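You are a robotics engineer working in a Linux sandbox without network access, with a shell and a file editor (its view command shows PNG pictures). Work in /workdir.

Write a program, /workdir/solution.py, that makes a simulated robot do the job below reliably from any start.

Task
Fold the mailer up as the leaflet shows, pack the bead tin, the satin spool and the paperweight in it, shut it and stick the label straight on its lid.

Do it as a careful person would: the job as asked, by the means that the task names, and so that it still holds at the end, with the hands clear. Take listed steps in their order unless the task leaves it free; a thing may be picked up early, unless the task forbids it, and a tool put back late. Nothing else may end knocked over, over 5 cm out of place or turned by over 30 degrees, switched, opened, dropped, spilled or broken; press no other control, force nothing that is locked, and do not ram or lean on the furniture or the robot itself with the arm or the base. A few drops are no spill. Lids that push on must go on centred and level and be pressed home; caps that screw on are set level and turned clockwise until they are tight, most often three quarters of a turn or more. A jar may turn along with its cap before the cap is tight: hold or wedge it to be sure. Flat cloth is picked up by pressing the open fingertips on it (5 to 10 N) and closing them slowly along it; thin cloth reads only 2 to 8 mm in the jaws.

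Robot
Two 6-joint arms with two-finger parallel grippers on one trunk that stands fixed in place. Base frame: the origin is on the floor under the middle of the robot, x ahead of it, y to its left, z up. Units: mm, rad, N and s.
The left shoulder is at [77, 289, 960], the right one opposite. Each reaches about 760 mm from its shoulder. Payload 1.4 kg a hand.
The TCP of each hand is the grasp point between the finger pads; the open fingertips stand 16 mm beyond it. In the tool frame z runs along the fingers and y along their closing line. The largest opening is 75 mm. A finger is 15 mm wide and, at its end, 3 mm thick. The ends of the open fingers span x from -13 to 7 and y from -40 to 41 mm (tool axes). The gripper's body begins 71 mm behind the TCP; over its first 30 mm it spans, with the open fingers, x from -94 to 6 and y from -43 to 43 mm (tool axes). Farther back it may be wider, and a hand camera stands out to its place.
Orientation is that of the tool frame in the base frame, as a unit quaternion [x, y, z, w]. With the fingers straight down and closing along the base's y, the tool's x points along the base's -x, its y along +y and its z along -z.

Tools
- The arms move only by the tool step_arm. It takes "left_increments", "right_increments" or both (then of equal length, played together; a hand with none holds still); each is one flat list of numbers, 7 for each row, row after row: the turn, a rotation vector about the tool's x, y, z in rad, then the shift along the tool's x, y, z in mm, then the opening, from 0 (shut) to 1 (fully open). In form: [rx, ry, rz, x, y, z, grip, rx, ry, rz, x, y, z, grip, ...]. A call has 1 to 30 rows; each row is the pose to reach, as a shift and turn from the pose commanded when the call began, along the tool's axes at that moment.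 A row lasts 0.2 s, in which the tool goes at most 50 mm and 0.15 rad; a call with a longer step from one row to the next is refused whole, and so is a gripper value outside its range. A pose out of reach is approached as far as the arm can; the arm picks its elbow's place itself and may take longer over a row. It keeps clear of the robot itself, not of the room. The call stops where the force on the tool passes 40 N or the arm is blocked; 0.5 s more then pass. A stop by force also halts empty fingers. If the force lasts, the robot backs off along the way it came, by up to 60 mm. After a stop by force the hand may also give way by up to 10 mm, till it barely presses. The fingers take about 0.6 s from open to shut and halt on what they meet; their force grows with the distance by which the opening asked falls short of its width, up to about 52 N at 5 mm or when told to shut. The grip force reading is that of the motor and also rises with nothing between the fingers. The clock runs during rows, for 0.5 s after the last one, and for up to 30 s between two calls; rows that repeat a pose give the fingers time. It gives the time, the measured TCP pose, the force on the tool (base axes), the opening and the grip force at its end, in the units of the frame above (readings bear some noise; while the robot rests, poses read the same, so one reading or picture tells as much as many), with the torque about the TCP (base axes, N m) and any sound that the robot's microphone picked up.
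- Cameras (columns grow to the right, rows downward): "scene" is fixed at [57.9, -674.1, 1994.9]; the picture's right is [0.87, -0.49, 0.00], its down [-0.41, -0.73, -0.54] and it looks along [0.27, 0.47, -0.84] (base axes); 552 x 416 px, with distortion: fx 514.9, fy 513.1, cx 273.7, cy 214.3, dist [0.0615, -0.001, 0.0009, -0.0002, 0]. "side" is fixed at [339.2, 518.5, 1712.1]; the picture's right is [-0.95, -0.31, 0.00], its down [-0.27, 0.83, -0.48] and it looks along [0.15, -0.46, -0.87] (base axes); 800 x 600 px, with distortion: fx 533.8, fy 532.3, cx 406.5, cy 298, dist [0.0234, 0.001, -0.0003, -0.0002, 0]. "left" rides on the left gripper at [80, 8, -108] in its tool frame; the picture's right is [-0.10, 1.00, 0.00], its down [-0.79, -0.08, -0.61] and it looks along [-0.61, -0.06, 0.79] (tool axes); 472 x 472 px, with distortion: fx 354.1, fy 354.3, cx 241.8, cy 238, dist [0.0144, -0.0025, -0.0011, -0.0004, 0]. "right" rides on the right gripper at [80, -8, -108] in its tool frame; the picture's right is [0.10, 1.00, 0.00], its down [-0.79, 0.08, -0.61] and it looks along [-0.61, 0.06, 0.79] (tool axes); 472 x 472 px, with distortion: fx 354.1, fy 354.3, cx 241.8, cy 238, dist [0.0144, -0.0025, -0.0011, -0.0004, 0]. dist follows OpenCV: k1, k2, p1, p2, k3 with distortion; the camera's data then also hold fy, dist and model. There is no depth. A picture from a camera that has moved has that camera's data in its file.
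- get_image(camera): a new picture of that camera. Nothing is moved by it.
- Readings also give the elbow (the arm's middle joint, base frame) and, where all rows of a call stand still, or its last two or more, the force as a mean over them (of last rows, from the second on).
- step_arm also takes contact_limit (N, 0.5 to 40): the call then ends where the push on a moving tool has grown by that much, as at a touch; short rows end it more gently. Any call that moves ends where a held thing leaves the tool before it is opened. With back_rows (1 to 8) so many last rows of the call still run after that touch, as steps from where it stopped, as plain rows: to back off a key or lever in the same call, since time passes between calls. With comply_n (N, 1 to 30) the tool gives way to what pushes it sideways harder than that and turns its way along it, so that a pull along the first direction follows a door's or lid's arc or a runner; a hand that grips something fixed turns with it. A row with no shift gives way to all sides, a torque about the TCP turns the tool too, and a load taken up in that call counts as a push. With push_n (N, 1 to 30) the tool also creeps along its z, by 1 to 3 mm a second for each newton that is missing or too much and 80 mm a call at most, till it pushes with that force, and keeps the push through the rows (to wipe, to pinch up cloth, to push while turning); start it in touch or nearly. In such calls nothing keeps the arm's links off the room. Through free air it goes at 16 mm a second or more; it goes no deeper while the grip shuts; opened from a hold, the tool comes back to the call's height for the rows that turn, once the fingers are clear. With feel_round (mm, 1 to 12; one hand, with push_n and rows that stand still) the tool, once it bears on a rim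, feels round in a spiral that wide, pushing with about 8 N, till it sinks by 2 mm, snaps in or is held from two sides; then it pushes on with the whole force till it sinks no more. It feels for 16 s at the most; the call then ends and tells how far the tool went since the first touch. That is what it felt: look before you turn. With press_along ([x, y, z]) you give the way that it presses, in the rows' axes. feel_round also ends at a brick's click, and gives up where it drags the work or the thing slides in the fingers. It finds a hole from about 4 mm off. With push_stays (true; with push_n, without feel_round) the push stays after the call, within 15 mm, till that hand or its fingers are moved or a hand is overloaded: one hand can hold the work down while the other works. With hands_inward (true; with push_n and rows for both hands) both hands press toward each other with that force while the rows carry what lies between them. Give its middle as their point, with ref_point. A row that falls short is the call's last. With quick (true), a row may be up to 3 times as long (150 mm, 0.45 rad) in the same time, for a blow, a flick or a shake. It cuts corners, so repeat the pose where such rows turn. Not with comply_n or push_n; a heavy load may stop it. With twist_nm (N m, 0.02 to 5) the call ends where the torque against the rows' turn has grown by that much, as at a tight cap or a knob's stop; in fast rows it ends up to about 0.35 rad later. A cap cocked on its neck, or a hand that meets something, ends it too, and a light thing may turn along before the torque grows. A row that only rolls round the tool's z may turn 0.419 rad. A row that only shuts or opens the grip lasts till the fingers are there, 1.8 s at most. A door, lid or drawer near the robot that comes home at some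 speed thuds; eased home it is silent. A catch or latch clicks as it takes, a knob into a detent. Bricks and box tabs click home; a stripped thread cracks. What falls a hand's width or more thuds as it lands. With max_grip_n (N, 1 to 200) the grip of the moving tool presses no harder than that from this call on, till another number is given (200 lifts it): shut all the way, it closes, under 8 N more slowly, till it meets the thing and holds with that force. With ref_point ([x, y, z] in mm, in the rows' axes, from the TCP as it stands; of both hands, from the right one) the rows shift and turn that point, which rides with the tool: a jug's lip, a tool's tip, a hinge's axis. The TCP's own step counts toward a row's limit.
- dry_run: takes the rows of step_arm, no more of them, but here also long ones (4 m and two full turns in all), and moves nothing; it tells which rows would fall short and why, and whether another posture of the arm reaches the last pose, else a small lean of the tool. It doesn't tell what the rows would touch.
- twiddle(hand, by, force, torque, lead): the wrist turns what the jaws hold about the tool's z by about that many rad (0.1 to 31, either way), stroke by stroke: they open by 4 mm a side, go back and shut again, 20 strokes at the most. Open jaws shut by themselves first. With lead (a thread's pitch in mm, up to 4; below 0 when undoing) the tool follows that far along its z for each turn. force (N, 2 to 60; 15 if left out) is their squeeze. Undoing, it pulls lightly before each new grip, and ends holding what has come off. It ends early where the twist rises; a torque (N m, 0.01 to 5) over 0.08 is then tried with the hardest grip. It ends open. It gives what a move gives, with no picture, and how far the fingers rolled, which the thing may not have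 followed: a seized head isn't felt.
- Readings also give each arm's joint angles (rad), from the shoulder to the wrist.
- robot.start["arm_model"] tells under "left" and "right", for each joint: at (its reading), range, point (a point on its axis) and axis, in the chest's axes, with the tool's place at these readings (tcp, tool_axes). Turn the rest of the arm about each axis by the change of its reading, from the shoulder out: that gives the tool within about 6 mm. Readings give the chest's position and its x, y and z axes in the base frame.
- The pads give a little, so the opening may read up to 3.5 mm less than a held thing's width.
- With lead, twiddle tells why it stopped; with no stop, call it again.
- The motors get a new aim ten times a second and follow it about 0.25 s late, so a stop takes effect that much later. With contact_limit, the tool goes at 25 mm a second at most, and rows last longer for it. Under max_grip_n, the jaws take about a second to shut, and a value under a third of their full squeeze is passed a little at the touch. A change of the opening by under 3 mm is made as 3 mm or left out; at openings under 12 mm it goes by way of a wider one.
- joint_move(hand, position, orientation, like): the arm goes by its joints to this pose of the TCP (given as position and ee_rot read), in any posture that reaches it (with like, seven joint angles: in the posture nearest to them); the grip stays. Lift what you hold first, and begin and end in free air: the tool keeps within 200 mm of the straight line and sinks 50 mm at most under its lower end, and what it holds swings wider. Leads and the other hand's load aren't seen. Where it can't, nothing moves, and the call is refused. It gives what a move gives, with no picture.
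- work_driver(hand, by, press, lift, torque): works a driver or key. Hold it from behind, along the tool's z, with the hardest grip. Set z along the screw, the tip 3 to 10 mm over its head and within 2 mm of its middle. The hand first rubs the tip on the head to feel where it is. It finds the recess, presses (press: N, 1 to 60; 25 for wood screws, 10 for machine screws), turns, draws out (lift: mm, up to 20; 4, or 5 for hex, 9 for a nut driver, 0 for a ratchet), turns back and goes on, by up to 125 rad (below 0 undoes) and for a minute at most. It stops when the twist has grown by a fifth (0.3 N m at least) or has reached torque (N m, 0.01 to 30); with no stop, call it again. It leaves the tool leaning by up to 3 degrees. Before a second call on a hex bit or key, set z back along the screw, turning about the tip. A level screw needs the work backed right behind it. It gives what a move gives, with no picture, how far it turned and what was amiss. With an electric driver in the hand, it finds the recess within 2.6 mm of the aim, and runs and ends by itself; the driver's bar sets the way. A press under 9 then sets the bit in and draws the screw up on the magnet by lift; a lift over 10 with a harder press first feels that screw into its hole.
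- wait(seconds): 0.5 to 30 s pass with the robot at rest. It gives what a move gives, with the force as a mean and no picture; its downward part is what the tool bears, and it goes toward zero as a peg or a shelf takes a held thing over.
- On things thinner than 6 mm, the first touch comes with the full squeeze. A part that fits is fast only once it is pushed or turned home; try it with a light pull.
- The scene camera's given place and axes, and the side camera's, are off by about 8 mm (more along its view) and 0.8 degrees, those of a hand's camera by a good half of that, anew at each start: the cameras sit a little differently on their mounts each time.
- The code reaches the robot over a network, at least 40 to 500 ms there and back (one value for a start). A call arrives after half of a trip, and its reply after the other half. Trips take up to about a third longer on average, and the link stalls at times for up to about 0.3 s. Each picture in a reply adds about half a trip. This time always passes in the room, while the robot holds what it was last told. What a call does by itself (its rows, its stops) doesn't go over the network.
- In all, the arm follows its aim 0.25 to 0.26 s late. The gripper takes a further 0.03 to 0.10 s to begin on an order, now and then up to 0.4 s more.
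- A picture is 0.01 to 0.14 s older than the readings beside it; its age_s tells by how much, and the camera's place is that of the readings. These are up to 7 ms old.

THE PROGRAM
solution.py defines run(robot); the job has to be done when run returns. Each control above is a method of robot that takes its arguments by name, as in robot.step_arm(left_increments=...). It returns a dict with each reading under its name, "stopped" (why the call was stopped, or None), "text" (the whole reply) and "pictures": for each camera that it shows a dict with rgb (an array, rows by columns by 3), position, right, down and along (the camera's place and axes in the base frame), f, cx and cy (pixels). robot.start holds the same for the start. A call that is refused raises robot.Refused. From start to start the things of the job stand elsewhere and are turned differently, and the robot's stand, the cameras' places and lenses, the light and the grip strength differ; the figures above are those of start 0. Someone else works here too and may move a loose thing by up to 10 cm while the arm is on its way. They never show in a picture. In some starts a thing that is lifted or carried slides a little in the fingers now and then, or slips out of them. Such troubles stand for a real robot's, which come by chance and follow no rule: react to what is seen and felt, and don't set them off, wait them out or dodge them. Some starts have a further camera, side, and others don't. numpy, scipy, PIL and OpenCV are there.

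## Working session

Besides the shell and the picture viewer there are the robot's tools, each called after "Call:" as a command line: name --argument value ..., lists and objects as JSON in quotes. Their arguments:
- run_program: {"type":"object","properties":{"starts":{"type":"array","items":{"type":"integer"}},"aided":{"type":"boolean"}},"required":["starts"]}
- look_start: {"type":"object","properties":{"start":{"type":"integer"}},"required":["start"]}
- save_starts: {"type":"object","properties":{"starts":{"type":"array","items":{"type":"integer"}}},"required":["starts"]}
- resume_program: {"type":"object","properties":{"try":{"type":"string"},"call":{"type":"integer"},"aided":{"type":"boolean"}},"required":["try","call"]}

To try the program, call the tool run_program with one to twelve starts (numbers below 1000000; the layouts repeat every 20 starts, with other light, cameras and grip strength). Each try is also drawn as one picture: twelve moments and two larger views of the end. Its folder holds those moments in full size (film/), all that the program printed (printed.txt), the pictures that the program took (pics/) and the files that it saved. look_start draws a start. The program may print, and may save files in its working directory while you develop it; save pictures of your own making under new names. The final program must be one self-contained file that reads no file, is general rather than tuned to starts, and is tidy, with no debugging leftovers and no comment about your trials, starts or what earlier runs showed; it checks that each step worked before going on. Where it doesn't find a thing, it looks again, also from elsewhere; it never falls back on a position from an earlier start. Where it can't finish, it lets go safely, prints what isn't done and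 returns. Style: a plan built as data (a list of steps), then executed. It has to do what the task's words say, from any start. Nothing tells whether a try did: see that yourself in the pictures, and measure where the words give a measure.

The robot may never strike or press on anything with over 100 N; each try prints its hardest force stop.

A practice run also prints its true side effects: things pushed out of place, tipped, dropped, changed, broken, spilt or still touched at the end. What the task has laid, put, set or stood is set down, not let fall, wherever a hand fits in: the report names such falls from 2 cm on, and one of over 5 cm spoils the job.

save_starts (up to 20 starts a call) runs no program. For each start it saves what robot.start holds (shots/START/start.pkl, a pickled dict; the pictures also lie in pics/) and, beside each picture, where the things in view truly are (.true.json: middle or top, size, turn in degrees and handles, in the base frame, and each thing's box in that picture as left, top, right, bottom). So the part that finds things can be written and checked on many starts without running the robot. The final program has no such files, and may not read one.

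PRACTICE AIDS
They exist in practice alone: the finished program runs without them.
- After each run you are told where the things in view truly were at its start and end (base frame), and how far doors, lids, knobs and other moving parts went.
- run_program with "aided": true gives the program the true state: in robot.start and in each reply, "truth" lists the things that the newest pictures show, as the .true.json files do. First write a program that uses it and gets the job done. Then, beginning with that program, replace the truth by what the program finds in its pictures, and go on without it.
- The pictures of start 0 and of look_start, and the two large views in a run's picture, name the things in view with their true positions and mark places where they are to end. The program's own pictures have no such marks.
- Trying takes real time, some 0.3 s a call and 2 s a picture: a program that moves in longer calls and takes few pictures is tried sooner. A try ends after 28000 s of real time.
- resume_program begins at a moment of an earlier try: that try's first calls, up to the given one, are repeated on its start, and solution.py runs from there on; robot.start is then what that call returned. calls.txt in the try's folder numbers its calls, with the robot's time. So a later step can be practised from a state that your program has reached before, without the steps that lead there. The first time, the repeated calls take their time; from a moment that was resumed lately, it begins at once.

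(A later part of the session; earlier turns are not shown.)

```bash
cd /workdir && cat src/40_job.py src/50_moves.py src/55_shift.py
```

```text
# ---------------------------------------------------------------- the job

class Job(Machine):
    """What is known of the things, and the steps that are done to them."""

    def __init__(self, robot):
        super().__init__(robot)
        self.box = None             # the mailer's pose
        self.angles = dict.fromkeys(PANELS, 0.0)
        self.things = {}            # what else stands on the table
        self.down = 0               # how hard a hand pins the mailer
        self.middle = 60.0          # the middle of the free strip of table that the mailer lies in
        self.fixed = {}             # the fixed cameras' true places

    def rest_pose(self, arm):
        return Pose((300, self.middle + arm.side * 350, 960), hand(arm.side * 10))

    def look_pose(self, arm):
        """Where a hand's camera sees the whole mailer from its own side, from as far off as its reach allows."""
        poses, costs, target = [], [], vec(385, self.middle, TABLE + 50)
        for bearing, rise, distance, roll in product(range(110, 146, 5), range(38, 51, 3), range(380, 501, 15), (-10, 0, 10)):
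            ray = -turn(Z, arm.side * bearing) @ vec(cosd(rise), 0, sind(rise))
            R = turn(ray, roll) @ hand(arm.side * bearing + 180, 64 - rise, arm.side * bearing + 180)
            poses.append(Pose(target - distance * ray - R @ arm.true_mount().p, R))
            costs.append(((bearing - 120) / 10) ** 2 + ((rise - 46) / 4) ** 2 + (roll / 12) ** 2 - distance / 20)
        return poses[np.argmin(np.where(arm.posture(poses)[1] > 0.1, costs, np.inf))]

    def park(self, *arms):
        self.play({arm: arm.sweep(self.rest_pose(arm), OPENING) for arm in arms})

    def find_blank(self):
        names = [name for name in self.robot.start["pictures"] if name not in ("left", "right")]
        self.park(*self.arms)
        cameras = [self.picture(name) for name in names]
        score, self.box = spot_blank(cameras)
        self.middle = self.box.p[1]
        for name, camera in zip(names, cameras):
            self.fixed[name] = place_camera(camera, self.box, [np.zeros(6)], (14, 8, 5, 3), (0.015, 8))[1].pose

    def view_poses(self, arm, count):
        """Poses from which a hand sees the blank well, as unlike each other as its reach allows."""
        rng = np.random.default_rng(0)
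        poses = []
        for _ in range(600):
            R = hand(rng.uniform(-110, 110)) @ turn(Y, rng.uniform(-5, 35)) @ turn(X, rng.uniform(-25, 25))
            target = self.box((rng.uniform(-20, 90), rng.uniform(-60, 60), 0))
            pose = Pose(target - R @ (unit(vec(-0.4, 0, 0.92)) * rng.uniform(230, 300) + vec(80, 0, -124)), R)
            if pose.p[2] > 835 and pose.p[0] > 270 and self.box.inv()(pose.p)[0] < 150:
                poses.append(pose)
        q, room = arm.posture(poses)
        q = q[room > 0.12]
        scaled = q * vec(2, 2, 1.5, 2, 2, 1)
        chosen = [int(np.argmin(np.abs(q[:, 5]) + np.abs(q[:, 4] - 1.57)))]
        while len(chosen) < min(count, len(q)):
            chosen.append(int(np.linalg.norm(scaled[:, None] - scaled[chosen], axis=2).min(axis=1).argmax()))
        return q[sorted(chosen, key=lambda i: q[i, 5])]

    def calibrate(self, arm):
        views = []
        for q in self.view_poses(arm, 9):
            self.play({arm: arm.sweep_joints(q, opening=OPENING)})
            self.settle()
            camera = self.picture(arm.name).at(arm.pose * arm.true_mount())
            seeds = [vec(a, b, 0, 0, 0, 0) for a in (0, -2, 2) for b in (0, -2, 2)]
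            count, placed, edges = place_camera(camera, self.box, seeds, (30 if len(views) < 3 else 14, 14, 8, 5, 4))
            if count > 0.62:
                views.append((arm.q, arm.drift, placed, edges))
                misfit = fit_arm(arm, views, self.box)
        ends = finger_ends([v[2] for v in views], arm.true_mount())
        misfit = fit_arm(arm, views, self.box, ends)
        LOG(arm.name, len(views), round(misfit, 2), (arm.errors - ARM_PRIOR[0]) / ARM_PRIOR[1])
        self.park(arm)

    # ------------------------------------------------------------ moving about

    def other(self, arm):
        return self.right if arm is self.left else self.left

    def room(self, arm, rows, angles=None, touching=(), other_rows=None, finger=0, slack=6):
        """For each thing, the room round an arm in each of these rows. The fingers, or one, may meet the touching panels."""
        centres, radii = balls = arm_balls(arm, rows)
        free = hand_balls(arm.side)[:FINGER_BALLS, 4] * finger >= 0
        room = {name: (thing.distance(centres) - radii)[:, FINGER_BALLS * (name in touching):].min(axis=1) for name, thing in self.things.items()}
        room["table"] = (centres[..., 2] - radii - TABLE)[:, FINGER_BALLS:].min(axis=1)
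        tips = centres[:, :6]
        room["table's edge"] = np.where(tips[..., 2] < TABLE + 20, self.edge.inv()(tips)[..., 0], 1000).min(axis=1)
        for name, pose in panel_poses(self.box, {**self.angles, **(angles or {})}).items():
            gaps = Slab(pose, PANELS[name][3], 0, CARD).distance(centres) - radii
            gaps[:, :FINGER_BALLS] += slack + 1000 * free * (name in touching)
            room[name] = gaps.min(axis=1)
        sent = arm_balls(arm, rows, sent=True)
        room["stand"] = (PLINTH.distance(sent[0]) - radii).min(axis=1)
        room["trunk"] = (TRUNK.distance(sent[0]) - radii)[:, :-10].min(axis=1)
        if other_rows != []:
            other = self.other(arm)
            other_rows = other_rows or [(other.aim, other.grip, other.wrench)]
            theirs, theirs_sent = arm_balls(other, other_rows), arm_balls(other, other_rows, sent=True)
            room["other arm"] = np.min([gap(balls, theirs), gap(sent, theirs) + 4, gap(balls, theirs_sent) + 4, gap(sent, theirs_sent) + 4], axis=0)
        return room

    def clearance(self, arm, rows, **options):
        """The least room round an arm along these rows, and what it is to."""
        return min((gaps.min(), name) for name, gaps in self.room(arm, rows, **options).items())

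    def travel(self, arm, pose, opening=None):
        """Take a hand through free air to a pose, by the first way that leaves room."""
        def aside(p, back, up, *level):
            return p.shifted(vec(*level or (0, 0), up) - back * p.R[:, 2])

        here, rng, ways = arm.goal, np.random.default_rng(0), [[]]
        for shift in ((0, 60), (70, 0), (50, 80), (0, 150)):
            ways += [[aside(here, *shift)], [aside(pose, *shift)], [aside(here, *shift), aside(pose, *shift)]]
        for i in range(90):
            out, back = (aside(p, *rng.uniform((0, 0, -70, -90), (70, 110, 40, 90))) for p in (here, pose))
            ways.append([[out], [back], [out, back], [out, self.rest_pose(arm), back]][i % 4])
        best = (-np.inf, None, None)
        for way in ways:
            q, joints = arm.posture(way + [pose])
            if joints[-1] < 0.03:
                raise Failed(f"the {arm.name} hand cannot reach {pose.p.round()}")
            if joints[:-1].min(initial=1) > 0.05:
                rows = arm.sweep_joints(*q, opening=opening)
                room = self.room(arm, rows)
                lack = {name: (gaps - np.minimum(16, self.ramp(arm, rows, gaps))).min() for name, gaps in room.items()}
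                best = max(best, (min(lack.values()), min(lack, key=lack.get), rows), key=lambda b: b[0])
                if best[0] > -2:
                    break
        if best[0] < -2: LOG('   travel', arm.name, round(best[0]), best[1])
        self.play({arm: best[2]})

    def ramp(self, arm, rows, gaps):
        """The room that a way should leave in each row: what it has at its ends, and more with the distance from them."""
        tips = arm.chain(np.array([row[0] for row in rows]))[0]
        return np.minimum(*[gaps[end] + 0.1 * np.linalg.norm(tips - tips[end], axis=1) for end in (0, -1)])

    def crease(self, name, along=0.0):
        """A crease's frame as it stands now, moved along the crease."""
        return panel_poses(self.box, self.angles)[PANELS[name][0]] * crease_frame(name) * Pose((0, along, 0))

    def key_rows(self, arm, keys):
        """Rows for a list of Keys, and the least room that the joints have in them."""
        q, room = arm.posture([key.pose for key in keys])
        return [(a, key.opening / OPENING, key.press.wrench(key.pose)) for a, key in zip(q, keys)], room

    def rate(self, arm, keys, touching):
        """How much room a stroke leaves, and to what."""
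        rows, joints = self.key_rows(arm, keys)
        if joints.min() < 0.04:
            return -100.0, "reach"
        return min([(joints.min() * 150, "joints")] + [self.clearance(arm, [row], angles=key.angles, touching=touching, other_rows=[])
                                                       for row, key in zip(rows, keys)])

    def pins(self, spots, down, work):
        """Keys in which fingertips bear on one of these spots, each with how near the work comes to shifting it."""
        leans = [(0, 0)] + [(lean, towards) for lean in (18, 36) for towards in range(0, 360, 45)]
        hands = [(hand(yaw, *lean), 0) for yaw in range(-120, 121, 30) for lean in leans]
        hands += [(hand(yaw) @ turn(Y, lean), opening) for yaw in range(-135, 136, 15) for lean in (-30, -15, 0, 15, 30, 42) for opening in PINS]
        keys = [Key(Pose((x, y, CARD + 6 * abs(R[2, 0]) + 2.7 * abs(R[2, 1])), R), opening) for x, y in spots for R, opening in hands]
        tips = np.array([key.pose(np.outer((-0.5, 0.5), Y) * key.opening) for key in keys])
        on_card = np.min([Slab(Pose(), PANELS[name][3], -99, 99).distance(tips) for name in self.lying(work)], axis=0).max(axis=1) < -7
        places, forces = np.array([key.pose(key.press.at) for key in work]), np.array([key.press.force for key in work])
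        strain = np.abs(np.cross(places - self.box(tips.mean(axis=1))[:, None], forces)[..., 2]).max(axis=1)
        strain /= down * np.array([20 + key.opening / 2 for key in keys])
        for wall in (name for name in PANELS if PANELS[name][0] == "floor"):
            edge = self.crease(wall)
            lifting = (np.cross(places - edge.p, forces) @ edge.R[:, 1]).max()
            strain = np.maximum(strain, lifting / (160 + 0.7 * down * np.maximum(0, -edge.inv()(self.box(tips))[..., 0]).mean(axis=1)))
        return [(Key(self.box * keys[i].pose, keys[i].opening), strain[i]) for i in np.nonzero(on_card & (strain < 1.15))[0]]

    def pinches(self, arm, name):
        """Keys in which a hand takes the standing front wall, or the lid by way of a flat wing, by its faces, as for pins."""
        if name == "lid":
            keys = [self.astride(name, (x, arm.side * 68), turn(Y, 90) @ hand(yaw) @ turn(Y, lean * arm.side * np.sign(yaw)), {}, 30)
                    for x in (190, 198) for yaw in (-90, 90) for lean in (38, 48, 58, 68)]
        else:
            keys = [self.astride(name, (-106, arm.side * y), turn(Y, -90) @ hand(yaw) @ turn(Y, lean), {name: max(86, self.angles[name])}, 22)
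                    for y in (0, 18, 35, 50) for yaw in (-90, 90) for lean in (-30, -15, 0, 15, 30, 45)]
        for key in keys:
            key.pinch = True
        return [(key, 0.0) for key in keys]

    def lying(self, work):
        """The panels that stay flat on the table during a stroke."""
        poses = panel_poses(self.box, {**self.angles, **next(key for key in work if key.peak).angles})
        return [name for name, pose in poses.items() if pose(np.c_[PANELS[name][3], np.zeros(len(PANELS[name][3]))])[:, 2].max() < TABLE + 4]

    def best_pin(self, arm, spots, down, work):
        """How well, and in what Key, a hand can best hold the mailer while the other works: at a spot, or by a named panel."""
        named = isinstance(spots, str)
        options = self.pinches(arm, spots) if named else self.pins(spots, down, work)
        if not options:
            return -np.inf, None
        rows, joints = self.key_rows(arm, [key.backed(up) for up in (0, 45) for key, _ in options])
        fit = np.nonzero(joints.reshape(2, -1).min(axis=0) > 0.1)[0]
        if not len(fit):
            return -np.inf, None
        keys, strain = zip(*[options[i] for i in fit])
        hardest = max(work, key=lambda key: np.linalg.norm(key.press.force[:2]))
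        rows = [(*rows[i][:2], self.bracing(key.pose, down, hardest).wrench(key.pose)) for i, key in zip(fit, keys)]
        work_rows, touching = self.key_rows(self.other(arm), work)[0], self.lying(work) + [spots, arm.name + " lid wing"][:named * (1 + (spots == "lid"))]
        rooms = [self.room(arm, rows, key.angles, touching, [] if i else work_rows, slack=0) for i, key in enumerate(work[::4] + [key for key in work if key.peak])]
        room = np.min([gaps for room in rooms for gaps in room.values()], axis=0)
        score = np.minimum(room, 16) + 0.05 * room - 6 * np.array(strain)
        score -= [10 * (1 + key.pose.R[2, 2]) + 0.08 * max(0, arm.side * (self.box.p[1] - key.pose.p[1])) for key in keys]
        best = score.argmax()
        P = self.box.inv() * keys[best].pose; LOG('   pin', arm.name, P.p, keys[best].opening, P.R[:, 0], P.R[:, 2], 'twist', round(strain[best], 2), min((round(g[best]), n) for r in rooms for n, g in r.items()))
        return score[best], keys[best]

    def bracing(self, pose, down, key):
        """What a pinning hand presses with, so as to take most of what the other hand pushes with."""
        push = key.press.force * vec(1, 1, 0)
        share = np.clip(1 - 0.35 * down / (np.linalg.norm(push) + 1e-6), 0.4, 1)
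        return Press(-down * Z - share * push, torque=-share * np.cross(key.pose(key.press.at) - pose.p, push) * Z)

    def best_key(self, options, touching):
        """Of these (arm, key, cost), the one with most room at the key and on the way to it: (cost, arm, key)."""
        best = (np.inf,)
        for arm in self.arms:
            mine = [(key, cost) for a, key, cost in options if a is arm]
            if mine:
                rows, joints = self.key_rows(arm, [key.backed(up) for up in (0, 45) for key, _ in mine])
                room = np.min([100 * joints, *self.room(arm, rows, touching=touching).values()], axis=0).reshape(2, -1).min(axis=0)
                costs = 18 - np.minimum(room, 18) + [cost for _, cost in mine]
                best = min(best, (costs.min(), arm, mine[costs.argmin()][0]), key=lambda b: b[0])
        LOG('  best_key', round(best[0], 1), best[1].name, (self.box.inv() * best[2].pose).p, (self.box.inv() * best[2].pose).R.T.ravel())
        return best

    def reach(self, arm, key):
        """Bring the fingertips to a key along the fingers, having made up for what they miss by just before it."""
        self.travel(arm, key.backed(45).pose, key.opening)
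        self.move(arm, key.backed(10).pose, key.backed(10).pose, step=10)
        key = key.aimed(key.backed(10).pose.p - arm.pose.p)
        self.move(arm, key.pose, key.pose, step=4)
        return key

    # ------------------------------------------------------------ shifting the mailer

    def free_place(self, x, y, yaw):
        """The pose nearest to this one to which the mailer can be slid with room round it, and stays on the table."""
        poses = panel_poses(Pose(), self.angles)
        points = np.vstack([poses[name](np.c_[rim + (np.roll(rim, 1, axis=0) - rim) * t, np.zeros(len(rim))])
                            for name in PANELS for rim in [np.array(PANELS[name][3])] for t in (0, 0.33, 0.67)])
        places = [flat(x + dx, v, yaw) for dx in range(-70, 51, 10) for v in range(-80, 261, 10)]
        moved = np.array([[self.box.towards(place, t)(points) for t in (0, 0.3, 0.6, 1)] for place in places])
        gaps = np.min([thing.distance(moved).min(axis=2) for thing in self.things.values()], axis=0)
        costs = [((place.p[0] - x) / 14) ** 2 + ((place.p[1] - y) / 50) ** 2 + max(0, 66 - self.edge.inv()(place.p)[0]) ** 2 / 10 for place in places]
        costs += np.maximum(0, 28 - gaps[:, 3]) ** 2 / 20 + np.maximum(0, np.minimum(gaps[:, 0], 8) - gaps.min(axis=1)) ** 2
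        return places[np.argmin(costs)]

    def shift(self, target):
        LOG(' shift', target.p[:2], round(target.yaw))
        self.stirred = {"floor"}
        (self.slide if self.angles["front wall"] < 70 else self.drag)(target)

    def slide(self, target):
        """Slide the mailer over the table, with two fingertips on each of its side flaps."""
        start, keys = self.box, {}
        for arm in self.arms:
            grips = [Pose((0, arm.side * y, CARD + 6 * abs(R[2, 0])), R) for y in (115, 135, 180, 200) for yaw in range(-120, 121, 15)
                     for R in (hand(yaw) @ turn(Y, lean) for lean in (0, 15, -15, 30))]
            scores = []
            for self.box in (target, start):
                rows, joints = self.key_rows(arm, [Key(self.box * grip, PINS[1]).backed(up) for up in (0, 45) for grip in grips])
                scores += [joints * 100, *self.room(arm, rows, touching=[n for n in PANELS if "wall" in n and arm.name in n], other_rows=[]).values()]
            scores = np.minimum(np.reshape(scores, (-1, len(grips))).min(axis=0), 20) - [10 * grip.R[2, 2] + 0.02 * abs(grip.p[1]) for grip in grips]
            keys[arm] = grips[scores.argmax()]
            LOG('  slide', arm.name, scores.max(), keys[arm].p, keys[arm].R[:, 1], keys[arm].R[:, 2])
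        for arm, grip in keys.items():
            self.pin(arm, Key(start * grip, PINS[1]), 6)
        count = 2 + int(max(np.linalg.norm((target * grip).p - (start * grip).p) for grip in keys.values()) / 4)
        rows = {}
        for arm, grip in keys.items():
            way = [start.towards(target, t) * grip for t in np.linspace(0, 1, count)]
            rows[arm] = arm.line(Press(2.5 * unit(way[-1].p - way[0].p) - 6 * Z), *way, way[-1])
        self.play(rows)
        for _ in range(3):
            lags = {arm: ((target * grip).p - arm.pose.p) * vec(1, 1, 0) for arm, grip in keys.items()}
            LOG('   lag', *lags.values())
            if np.linalg.norm(list(lags.values()), axis=1).max() > 3:
                self.play({arm: arm.line(*[arm.goal.shifted(lag)] * 2, step=4) for arm, lag in lags.items()})
        self.play({arm: arm.line(Press(-6 * Z), *[Pose((*arm.pose.p[:2], arm.goal.p[2]), arm.goal.R)] * 2, step=5) for arm in self.arms})
        self.box = target
        for arm in self.arms:
            self.unpin(arm, Key(arm.goal, PINS[1]))
            self.travel(arm, self.rest_pose(arm))

    def drag(self, target):
        """Slide the mailer by its front wall or, once it is shut, with two fingertips on its lid."""
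        start, shut, options = self.box, self.angles["lid"] > 75, []
        for arm in self.arms:
            on_lid = [Key(start * Pose((0, 0, WALL + 6 * abs(R[2, 0])), R), PINS[0]) for yaw in range(-90, 91, 30) for R in (hand(yaw), hand(yaw) @ turn(Y, -15))]
            for key in on_lid if shut else [key for key, _ in self.pinches(arm, "front wall")]:
                joints = arm.posture([target * start.inv() * key.pose])[1][0]
                options.append((arm, key, 10 * (1 + key.pose.R[2, 2]) + 200 * max(0, 0.1 - joints)))
        cost, arm, key = self.best_key(options, ["lid" if shut else "front wall"])
        if cost > 26:
            raise Failed("no hand can slide the mailer")
        key = self.reach(arm, key)
        end = target * start.inv() * key.pose
        self.move(arm, Press(-5 * Z) if shut else 0.0, *[key.pose] * 5); show(self, 'pinched', arm)
        self.move(arm, end, end, end, step=6, swing=2); show(self, 'dragged', arm)
        self.box = target
        end = Pose((*arm.pose.p[:2], end.p[2]), end.R)
        self.move(arm, Press(), key.opening, *[end] * 3, end.shifted(-45 * end.R[:, 2]), step=10)
        self.travel(arm, self.rest_pose(arm))
```

```bash
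cd /workdir && cat src/60_fold.py
```

```text
    # ------------------------------------------------------------ ways to fold

    def follow(self, arm, keys, step=4.0):
        """Play a stroke; the other hand, if it pins the mailer, braces against it."""
        rows = {arm: arm.line(*[stop for key in keys for stop in (key.opening, key.press, key.pose)], step=step)}
        if self.down:
            holder = self.other(arm)
            rows[holder], pose = [], holder.goal
            for q, _, wrench in rows[arm]:
                brace = self.bracing(pose, self.down, Key(Pose(arm.true_chain(q)[0]), 0, Press(wrench[:3])))
                rows[holder].append((holder.aim, holder.grip, brace.wrench(pose)))
        try:
            return self.play(rows)
        except Slipped:
            return self.follow(arm, keys[-1:] * 3)

    def pin(self, arm, key, down):
        """Hold the mailer down with the fingertips."""
        self.travel(arm, key.backed(45).pose, key.opening)
        self.move(arm, key.backed(8).pose, step=10)
        if key.pinch:
            self.move(arm, key.pose, key.pose, 0.0, *[key.pose] * 4, step=4)
        self.move(arm, key.pose, Press(-down * Z), key.pose, key.pose, step=3)
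        self.down = down

    def unpin(self, arm, key):
        if key.pinch:
            self.move(arm, Press(), arm.goal, arm.goal, key.opening, *[arm.goal] * 3)
        self.move(arm, Press(), arm.goal, arm.goal.shifted(6 * Z), arm.goal.shifted(-45 * arm.goal.R[:, 2]), step=8)
        self.down = 0

    def catch_key(self, name, along, length, R, angle, out=0.0, up=0.0, squeeze=0.0, down=0.0, lift=0.0):
        """The outer fingertip of the open hand against a panel's far edge. R is given in the crease's frame."""
        crease, opening = self.crease(name, along), 24.0
        corner = vec(-6 * np.sign(R[2, 0]) * min(1, 7 * abs(R[2, 0])), opening / 2 * np.sign(R[0, 1]), 0)
        radial = vec(cosd(angle), 0, sind(angle))
        edge = length * radial + vec(out, 0, up - CARD / 2 + 2.7 * abs(R[2, 1]))
        force = lift * np.cross(radial, Y) - squeeze * radial - down * Z
        return Key(crease * Pose(edge - R @ corner, R), opening, Press(crease.R @ force, corner), {name: angle})

    def touch_keys(self, name, spot, Rs, opening, finger, angles, moment=0.0, about=None):
        """For each of these turns of the hand, the Key with a fingertip (0: both) at a spot of a panel, where it touches
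        the face or its rim, and presses so as to turn the crease named by about. A moment below 0 is one on the inner face."""
        poses = panel_poses(self.box, {**self.angles, **angles})
        panel, crease = poses[name], poses[PANELS[about or name][0]] * crease_frame(about or name)
        way = np.copysign(1, moment)
        panel = panel * Pose((0, 0, CARD * (way < 0)), np.diag([1, 1, way]))
        points, directions = np.hstack([finger_edges(opening, side) for side in ((finger,) if finger else (-1, 1))])
        face = COVER if name == "lid" and self.angles["tuck"] < 20 else PANELS[name][3]
        tip, outline, each = vec(0, opening / 2 * finger, 0), Slab(Pose(), face, -99, 99), np.arange(len(Rs))
        local = vec(*spot, 0) + (points - tip) @ Rs.swapaxes(1, 2) @ panel.R
        beyond = local[..., :2] @ outline.normals.T - outline.offsets
        heights = np.where(beyond.max(axis=2) <= 0, local[..., 2], -1000)
        first, near = heights.argmax(axis=1), heights > heights.max(axis=1, keepdims=True) - 0.3
        places, at = panel((*spot, 0)) - np.outer(heights[each, first], panel.R[:, 2]) - Rs @ tip, near @ points / near.sum(axis=1)[:, None]
        places[:, 2] = np.maximum(places[:, 2], TABLE - (Rs[:, 2] @ points.T).min(axis=1))
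        rims = np.cross(Z, outline.normals[beyond[each, first].argmax(axis=1)] @ np.eye(2, 3)) @ panel.R.T
        across = unit(np.cross(rims, (Rs @ directions[first, :, None])[..., 0]))
        normals = np.where(points[first, 2:] < 0, across * np.sign(across @ panel.R[:, 2:]), panel.R[:, 2])
        levers = way * np.cross(places + (Rs @ at[..., None])[..., 0] - crease.p, crease.R[:, 1])
        slants = np.degrees(np.arccos(np.clip((normals * unit(levers)).sum(axis=1), -1, 1)))
        ways = unit(normals + 0.22 * unit(levers))
        forces = ways * abs(moment) / np.maximum((ways * levers).sum(axis=1), 0.4 * np.linalg.norm(levers, axis=1))[:, None]
        return [Key(Pose(p, R), opening, Press(f, a), angles, slant) for p, R, f, a, slant in zip(places, Rs, forces, at, slants)]

    def best_turns(self, arm, stages, touching, finger, other_rows, depth):
        """From Keys for each stage of a stroke, choose one a stage: with room, square to the panel, and turning little."""
        totals, paths, last = None, None, None
        for keys in stages:
            keys = [key for key in keys if key.slant < 58 and key.press.at[2] > -depth and key.pose((0, 0, -85))[2] > TABLE + 25]
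            rows, joints = self.key_rows(arm, keys) if keys else ([], np.zeros(0))
            fit = np.nonzero(joints > 0.08)[0]
            if not len(fit):
                return np.inf, None
            keys, rows = [keys[i] for i in fit], [rows[i] for i in fit]
            room = np.min([120 * joints[fit], *self.room(arm, rows, keys[0].angles, touching, other_rows, finger).values()], axis=0)
            costs = np.maximum(0, 22 - room) ** 2 / 12 + [max(0, key.slant - 15) ** 2 / 90 + (key.press.at[2] / 12) ** 2 for key in keys]
            q = np.array([row[0] for row in rows])
            if paths is None:
                totals, paths = costs, [[key] for key in keys]
            else:
                change = (((q[:, None] - last)[..., 3:] / 0.3) ** 2).sum(axis=2)
                both = totals + change + 0.1 * change ** 2
                totals, paths = costs + both.min(axis=1), [paths[i] + [key] for i, key in zip(both.argmin(axis=1), keys)]
            last = q
        return totals.min() / len(stages), paths[totals.argmin()]

    def push_keys(self, arm, name, spot, about, peak, grip, bends, touching, other_rows):
        """A stroke that folds a crease up to the peak and lets it spring back: (cost, keys). Panels between bend under load."""
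        start = self.angles[about]
        moment = strength(about) * (1 if peak > start else -0.4)

        def keys_at(Rs, a, load):
            angles = {about: a, **bends(a, load)}
            return self.touch_keys(name, spot, Rs, *grip, angles, float(load) * moment, about)

        radius = crease_frame(about).inv()((*spot, 0))[0]
        angles = self.to_and_fro(start, peak, max(7, np.degrees(10 / radius)))
        marks = np.linspace(min(angles)[0], max(angles)[0], 3 + int(abs(peak - start) / 28))
        loads = np.interp(marks, *np.transpose(sorted(angles[:np.argmax([load for _, load in angles]) + 1])))
        cost, path = self.best_turns(arm, [keys_at(self.box.R @ HANDS, *state) for state in zip(marks, loads)], touching, grip[1], other_rows, 15 if "ear" in name else 32)
        if path is None:
            return cost, None
        turns = Slerp(marks, Rotation.from_matrix([key.pose.R for key in path]))
        keys = [keys_at(turns([a]).as_matrix(), a, load)[0] for a, load in angles]
        keys[[a for a, _ in angles].index(peak)].peak = True
        return cost + max(0, 8 - self.rate(arm, keys, touching)[0]) ** 2 / 12, keys

    def push(self, places, about, peak, pin_spots, grips=((0, 0),), bends=lambda a, load: {}, also=(), dwell=0, down=14.0):
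        """Fold a crease by pushing at one of these (arm, panel, spot), while the other hand pins the mailer."""
        tried = [(*self.push_keys(arm, name, spot, about, peak, grip, bends, [name, *also], []), arm, name, spot, grip)
                 for arm, name, spot in places for grip in grips]
        best = (np.inf,)
        for cost, keys, arm, name, spot, grip in sorted(tried, key=lambda t: t[0])[:6]:
            if cost + 2 < best[0]:
                holder = self.other(arm)
                score, pin = self.best_pin(holder, pin_spots, down, keys)
                if pin and score < 8:
                    cost, keys = self.push_keys(arm, name, spot, about, peak, grip, bends, [name, *also], self.key_rows(holder, [pin])[0])
                    score, pin = self.best_pin(holder, pin_spots, down, keys) if keys else (-np.inf, None)
                best = min(best, (cost + max(0, 16 - score) ** 2 / 20, arm, keys, pin, name, grip, score), key=lambda b: b[0])
        LOG('  push', about, round(peak), [round(t[0], 1) for t in tried], best[0], best[4:], best[0] < 99 and (best[1].name, self.rate(best[1], best[2], [best[4], *also]), 'slant', [round(k.slant) for k in best[2][2::3]]))
        return best[0], lambda: self.perform(*best[1:4], down, dwell)

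    def stroke(self, options, touching, spots, down=14.0, at_peak=None):
        """Of these (arm, keys), play the one that leaves most room, while the other hand pins the mailer at one of the spots."""
        rated = sorted(((*self.rate(arm, keys, touching), i) for i, (arm, keys) in enumerate(options)), key=lambda r: -min(r[0], 16) + 0.01 * r[2])
        best = (-np.inf,)
        for room, what, i in rated[:5]:
            if min(room, 16) > best[0] + 2 and room > -20:
                arm, keys = options[i]
                score, pin = self.best_pin(self.other(arm), spots, down, keys)
                best = max(best, (min(room, score, 16), i, pin, room, what), key=lambda b: b[0])
        LOG('  stroke', touching, best[:2], best[3:], [(round(r[0]), r[1], r[2]) for r in rated[:6]])
        return 16 - best[0], lambda: self.perform(*options[best[1]], best[2], down, at_peak=at_peak)

    def enter(self, arm, keys):
        """Begin a stroke. If it begins by catching an edge, do that till the edge stays on the fingertip. Tells which Key is next."""
        held = [i + 1 for i, key in enumerate(keys) if key.holds]
        for _ in range(5):
            self.travel(arm, keys[0].pose, keys[0].opening)
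            if not held:
                return 1
            self.follow(arm, keys[1:held[0]]); show(self,'caught',arm)
            if np.linalg.norm(arm.pose.p - arm.goal.p) < 14:
                return held[0]
            self.move(arm, arm.goal.shifted(20 * Z), Press(), arm.goal.shifted(25 * Z), step=8)
        raise Failed("the card's edge keeps slipping off the finger")

    def track(self, arm, keys):
        """Play a stroke a little at a time, waiting for the card, and aim off by what the fingertips miss. Tells how far off."""
        off, part = np.zeros(3), []
        for i, key in enumerate(keys):
            part.append(key)
            if len(part) < 2 and not (key.firm or key.peak):
                continue
            for _ in range(4):
                self.follow(arm, [step.aimed(off) for step in part]); (i // 2 % PARTS == 0 or key.peak or _) and show(self,str([round(v) for k,v in (key.angles or {}).items()][:2]),arm)
                miss, way = key.pose.p - arm.pose.p, unit(key.press.force)
                there = miss @ way < (2.5 if key.firm or key.peak else 6)
                if not (there and key.peak):
                    off = off + 0.7 * miss
                    across = off - off @ way * way
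                    off = np.clip(off @ way, -15, 40) * way + across / max(1, np.linalg.norm(across) / 14)
                if there:
                    break
                part = [key, key]
            if miss @ way > 12 and not key.peak:
                raise Failed("the card does not give way")
            part = []
        return off

    def perform(self, arm, keys, pin, down, dwell=0, at_peak=None):
        """Pin the mailer, play a stroke with a pause at its peak, and take both hands away."""
        holder, top = self.other(arm), [key.peak for key in keys].index(True) + 1
        self.stirred = set(keys[top - 1].angles)
        self.pin(holder, pin, down); show(self,'pin',holder)
        off = self.track(arm, keys[self.enter(arm, keys):top])
        if dwell:
            self.read(self.robot.wait(seconds=dwell))
        rest = [key.aimed(off * 0.5 ** (i + 1)) for i, key in enumerate(keys[top:])]
        if at_peak:
            at_peak(arm)
        self.follow(arm, rest, step=7); show(self,'off')
        self.angles.update({name: a if at_peak else max(self.angles[name], rest_after(a)) for name, a in keys[top - 1].angles.items()})
        self.travel(arm, self.rest_pose(arm))
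        self.unpin(holder, pin)
        self.travel(holder, self.rest_pose(holder))

    def to_and_fro(self, start, peak, short=8.0):
        """Angles up from a little short of where a crease rests and back to short of where it will, with the share of its full load."""
        if peak < start:
            out = [(a, np.clip((a - start) / (peak - start), 0, 1)) for a in np.linspace(start + short, peak, 6)]
            return out + out[-2:0:-1]
        rest = max(start, rest_after(peak))
        up = np.linspace(start - short if start else 0, peak, 2 + int((peak - start) / 11))
        back = np.linspace(peak, rest - short, 3 + int((peak - rest) / 14))[1:]
        return [(a, np.clip((a - start) / (peak_for(start) - start), 0, 1)) for a in up] + [(a, max(0, (a - rest) / (peak - rest))) for a in back]

    def lift_keys(self, name, along, length, R, peak):
        """Catch a flat panel's far edge with a fingertip, lift it till it takes a set, and let it down again."""
        key, lift = partial(self.catch_key, name, along, length, R), strength(name) / length
        keys = [key(0, 5, 30), key(0, 5, 5), key(0, 5), key(0, 5, 0, 0, 4), key(0, 0, 0, 11, 4), key(0, 0, 0, 11, 4)]
        for a in np.arange(0, peak + 1, 7):
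            keys.append(key(a, 0, 0, np.interp(a, (0, 7, 30, 60), (9, 8, 5.5, 2.5)), 0, lift * min(1, a / 14)))
            keys[-1].holds, keys[-1].peak = a == 21, a == peak
        rest = rest_after(peak)
        return keys + [key(a, 0, 0, 2) for a in np.linspace(peak, rest, 4)[1:]] + [key(rest), key(rest, 7)]

    def around(self, keys, away):
        """A stroke with its way in from above and its way out."""
        return [keys[0].shifted(away + 30 * Z), keys[0].shifted(away), *keys, keys[-1].shifted(away), keys[-1].shifted(away + 30 * Z)]

    def astride(self, name, spot, R, angles, opening=0.0, force=(0, 0, 0)):
        """The Key with the pads either side of a panel's spot. R is given in the flat blank's frame."""
        panel = panel_poses(self.box, {**self.angles, **angles})[name]
        return Key(panel * Pose(vec(*spot, CARD / 2) - R @ PAD, R), opening, Press(panel.R @ force, PAD), angles)

    def ear_keys(self, ear, tilt):
        """Catch a flat ear's edge so that it takes a set, get the outer finger under it, and lift it to a tilt."""
        (x, y), crease, start, keys = np.sign(PANELS[ear][1]), self.crease(ear), self.angles[ear], []
        if start < 10:
            start, keys = 8, self.lift_keys(ear, 11 * x * y, 50.4, turn(Y, 10) @ hand(-90 * y), 28)
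            keys[10].peak = False
        for t in np.linspace(0, 1, 6):
            a, R = start - 8 + t * (tilt + 8 - start), turn(Y, 10 + t * (80 - tilt)) @ hand(-90 * y)
            spot = crease_frame(ear)((47 - 12 * t, (11 - 18 * t) * x * y, 0))[:2]
            keys += self.touch_keys(ear, spot, (crease.R @ R)[None], 24, np.sign(R[0, 1]), {ear: a}, min(1, 2 * t) * strength(ear))
            if len(keys) == 1:
                keys = self.around(keys, 4 * crease.R[:, 0])[:3]
        return keys

    def scoop_keys(self, ear, tilt, roll, peak):
        """Slide the outer finger in under a lifted back ear, and lift the back wall with it."""
        y, axis, low = np.sign(PANELS[ear][1][1]), self.crease("back wall"), self.angles["back wall"]
        keys = self.ear_keys(ear, tilt) if low < 8 else []
        R = self.crease(ear).R @ turn(Y, 90 - tilt) @ hand(-90 * y)
        place, corner = self.box((98, y * (EAR_Y + 4), 2.7 * cosd(tilt))), vec(0, -12 * np.sign(R[2, 1]), 0)
        keys += [Key(Pose(place - R @ corner, R), 24, Press(-push * y * self.box.R[:, 1], corner), {ear: tilt}) for push in (2, 4)]
        for a, load in self.to_and_fro(0, peak)[1:]:
            raised, rolled = hinge(axis.p, -axis.R[:, 1], a), turn(-axis.R[:, 1], roll * a) @ R
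            force = load * strength("back wall") / 40 * raised.R @ self.box.R @ vec(0, -0.8 * y, 1)
            keys.append(Key(Pose(raised(place) - rolled @ corner, rolled), 24, Press(force, corner), {"back wall": a, ear: tilt}))
            keys[-1].peak = a == peak
        return keys + [keys[-1].backed(50)]

    def handle_keys(self, ear, tilt, spins, peak):
        """Pinch a lifted front ear, raise the front wall by it, and leave the ear flat again."""
        y, low, keys, gone = np.sign(PANELS[ear][1][1]), self.angles["front wall"], self.ear_keys(ear, tilt), 0

        def pinch(a, e, spin, load=0.0, opening=0.0):
            R = crease_frame(ear).R @ turn(Y, 90) @ hand(-90 * y) @ turn(Y, -spin)
            force = turn(X, -y * e) @ Z * load * strength("front wall") / 41
            return self.astride(ear, (-95, y * 112), R, {"front wall": a, ear: e}, opening, force)

        near = pinch(low, tilt, spins[0], opening=14)
        keys += [near.shifted(near.pose.R[:, 1] * 5 * np.sign(near.pose.R[2, 1]))] + [pinch(low, tilt, spins[0])] * 4
        for a, load in self.to_and_fro(low, peak, -4)[1:]:
            gone = max(gone, (a - low) / (peak - low))
            keys.append(pinch(a, tilt - (tilt + 12) * gone ** 1.5, np.interp(gone, (0, 1), spins), load))
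            keys[-1].peak = a == peak
        free = pinch(a, 0, spins[1], opening=20)
        return keys + [pinch(a, 0, spins[1]), free, free, free.backed(45)]

    def start_wall(self, end):
        """Raise a flat wall part way by one of its ears."""
        ears, x = [f"{arm.name} {end} ear" for arm in self.arms], 1 if end == "back" else -1
        if end == "back":
            strokes = [partial(self.scoop_keys, tilt=tilt, roll=roll, peak=76) for tilt in (38, 32, 45) for roll in (0.6, 0.52, 0.45)]
        else:
            strokes = [partial(self.handle_keys, tilt=tilt, spins=spins, peak=100) for tilt in (48, 58) for spins in product((20, 0), (45, 60, 75, 30))]
        return self.stroke([(arm, stroke(ear)) for stroke in strokes for arm, ear in zip(self.arms, ears)], ears + [end + " wall"],
                           [(x * u, v) for u in (35, 22, 10, -10) for v in (-70, -45, -20, 0, 20, 45, 70)], 16)

    def flap_spots(self):
        return [(x, s * y) for x in (-15, 15) for y in (40, 130, 160, 185) for s in (-1, 1)]

    def wall_stroke(self, end):
        """How far to fold a wall and how long to hold it there. Folded ears would meet the floor beyond the upright."""
        return (95, 0) if max(self.angles[f"{side} {end} ear"] for side in SIDES) > 45 else (170, 12)

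    def raise_front(self):
        (peak, dwell), places = self.wall_stroke("front"), [(arm, "front wall", (-101, y)) for arm in self.arms for y in (-28, 28)]
        return self.push(places, "front wall", peak, self.flap_spots(), ((24, 1), (24, -1)), dwell=dwell, down=20)

    def lift_back(self):
        """Push at the tuck flap, as long as the lid hangs over the back wall."""
        places = [(arm, "lid", (x, arm.side * 55)) for arm in self.arms for x in (238, 250)]
        return self.push(places, "back wall", 122, self.flap_spots(), bends=lambda a, load: {"lid": self.angles["lid"] + 8 * load}, also=["tuck"])

    def raise_back(self):
        """Push at the lid's root. The lid comes to lie on the front wall, which bends it back."""
        def bends(a, load):
            root, front = HALF_X + WALL * cosd(a), self.angles["front wall"]
            over = np.degrees(np.arctan2(WALL * (sind(front) - sind(a)) + 3, -HALF_X - WALL * cosd(front) - root)) % 360
            return {"lid": min(self.angles["lid"], over - a) if a > 120 else self.angles["lid"]}

        peak, dwell = self.wall_stroke("back")
        places = [(arm, "lid", (x, arm.side * y)) for arm in self.arms for x, y in ((130, 62), (142, 62), (130, 40))]
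        return self.push(places, "back wall", peak, self.flap_spots(), bends=bends, also=["left lid wing", "right lid wing"], dwell=dwell, down=18)

    def fold_ear(self, ear):
        """Push at the ear's foot, where that does not tip its wall."""
        x, y = np.sign(PANELS[ear][1])
        return self.push([(arm, ear, (x * 63, y * 127)) for arm in self.arms], ear, 150, self.flap_spots(), dwell=4 if self.angles[ear] < 60 else 25, down=12)

    def flap_angles(self, side, outer, rolled):
        return {side + " outer wall": outer, side + " wall top": rolled / 2, side + " inner wall": rolled / 2}

    def start_side(self, side):
        """Catch a side flap's far edge and crease its inner wall."""
        s, inner = 1 if side == "left" else -1, side + " inner wall"
        strokes = [self.lift_keys(inner, along, 61.4, turn(Y, 10) @ hand(-90 * s), 77) for along in (0, -12, 12)]
        return self.stroke([(getattr(self, side), keys + [keys[-1].backed(45)]) for keys in strokes], [inner], self.flap_spots(), 16)

    def roll_keys(self, side, x, pitch):
        """Push a side flap up and over with the inner finger, and bring it down towards the outer one. A flap that has been
        rolled before and has sprung up again is stood upright by the outer finger."""
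        s, inner, outer = 1 if side == "left" else -1, side + " inner wall", side + " outer wall"
        low, bent, crease = self.angles[outer], self.angles[inner] + self.angles[side + " wall top"], self.crease(outer)
        states = [(low, bent - 10, 0), (low, bent, 0), (low, bent + 10, 0.5)] + [(a, bent + 22, 1) for a in np.linspace(low + 2, 91, 3 + int((91 - low) / 9))]
        again = bent > 75
        keys = []
        for a, b, load in states * (not again) + [(91, b, 1) for b in np.arange(172, bent + (-6 if again else 26), -8)[::-1]]:
            lean = np.interp(a + b, (45, 120, 195, 245), (34, 20, 18, 0))
            R = crease.R @ turn(Y, lean) @ hand(-90 * s) @ turn(Y, np.interp(a, (5, 70), (0, -pitch)))
            finger = -np.sign((crease.R.T @ R)[0, 1])
            spot = np.interp(a, (5, 70), (x / 2, x)), s * np.interp(a + b, (40, 70, 140, 185, 215, 270), (207, 198, 198, 207, 207, 192))
            key, = self.touch_keys(inner, spot, R[None], 0, finger, self.flap_angles(side, a, b), load * strength(outer), outer if a < 91 else inner)
            tip, reach = key.pose.p, (0.5 - crease.inv()(key.pose.p)[0]) / cosd(lean)
            key.opening = np.interp(a + b, (70, 140), (14, 60)) if a < 91 else min(72, reach + np.interp(b, (80, 100), (15, 0)))
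            key.press.at[1] += key.opening / 2 * finger
            key.pose.p = tip - R @ vec(0, key.opening / 2 * finger, 0)
            if a == 91:
                key.press.force = key.press.force * Z - 2.3 * crease.R[:, 0]
            keys.append(key)
        if again:
            keys = [Key(hinge(crease.p, crease.R[:, 1], 91 - a) * keys[0].pose, keys[0].opening, angles=self.flap_angles(side, a, bent))
                    for a in np.arange(low - 6, 88, 8)] + keys
        keys[-1].peak = True
        free = Key(keys[-1].pose.shifted(3 * crease.R[:, 0]), 26, angles=keys[-1].angles)
        return [keys[0].backed(35), keys[0].backed(15)] + keys + [free, free.shifted(45 * Z - 25 * free.pose.R[:, 2])]

    def nibble(self, arm):
        """Pinch a rolled side till its tabs are over their slots, wipe down it, and ease off so that they can sink in."""
        for opening, force, count in ((0.0, 0, 12), (0.0, 8, 4), (8.5, 8, 10), (8.5, 0, 3), (11.0, 0, 7), (14.0, 0, 6)):
            try:
                self.move(arm, opening, Press(-force * Z), *[arm.goal if force else Pose(arm.pose.p, arm.goal.R)] * count)
            except Slipped:
                pass
            show(self, 'nib %d %d ff%.1f' % (opening, force, self.reply[arm.name + '_finger_force']), arm)

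    def roll_side(self, side):
        return self.stroke([(getattr(self, side), self.roll_keys(side, x, pitch)) for x in (-18, -26, -10) for pitch in (20, 26, 32)],
                           [f"{side} {name}" for name in ("inner wall", "wall top", "outer wall", "front ear", "back ear")], "front wall", 8, self.nibble)

    def seat(self, side):
        """Press on a rolled side, so that its tabs go all the way into their slots."""
        def press():
            at = self.reach(arm, key); show(self, 'seat', arm)
            self.move(arm, *[stop for force in (6, 12, 18, 18) for stop in (Press(-force * Z), *[at.pose] * 5)]); show(self, 'seated', arm)
            self.unpin(arm, at); show(self, 'off')
            self.travel(arm, self.rest_pose(arm))
            self.done.add(side + " tabs")

        keys = [(arm, Key(self.box * Pose((x, SIDES[side] * 82, WALL + CARD + 1), hand(yaw) @ turn(X, lean)), 0), abs(lean) / 5 + abs(x) / 10)
                for arm in self.arms for x in (0, -15, -28) for yaw in (-90, -70, 70, 90) for lean in (-12, 0, 12)]
        cost, arm, key = self.best_key(keys, [f"{side} {name}" for name in ("wall top", "inner wall", "outer wall", "front ear", "back ear")])
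        return cost, press
```

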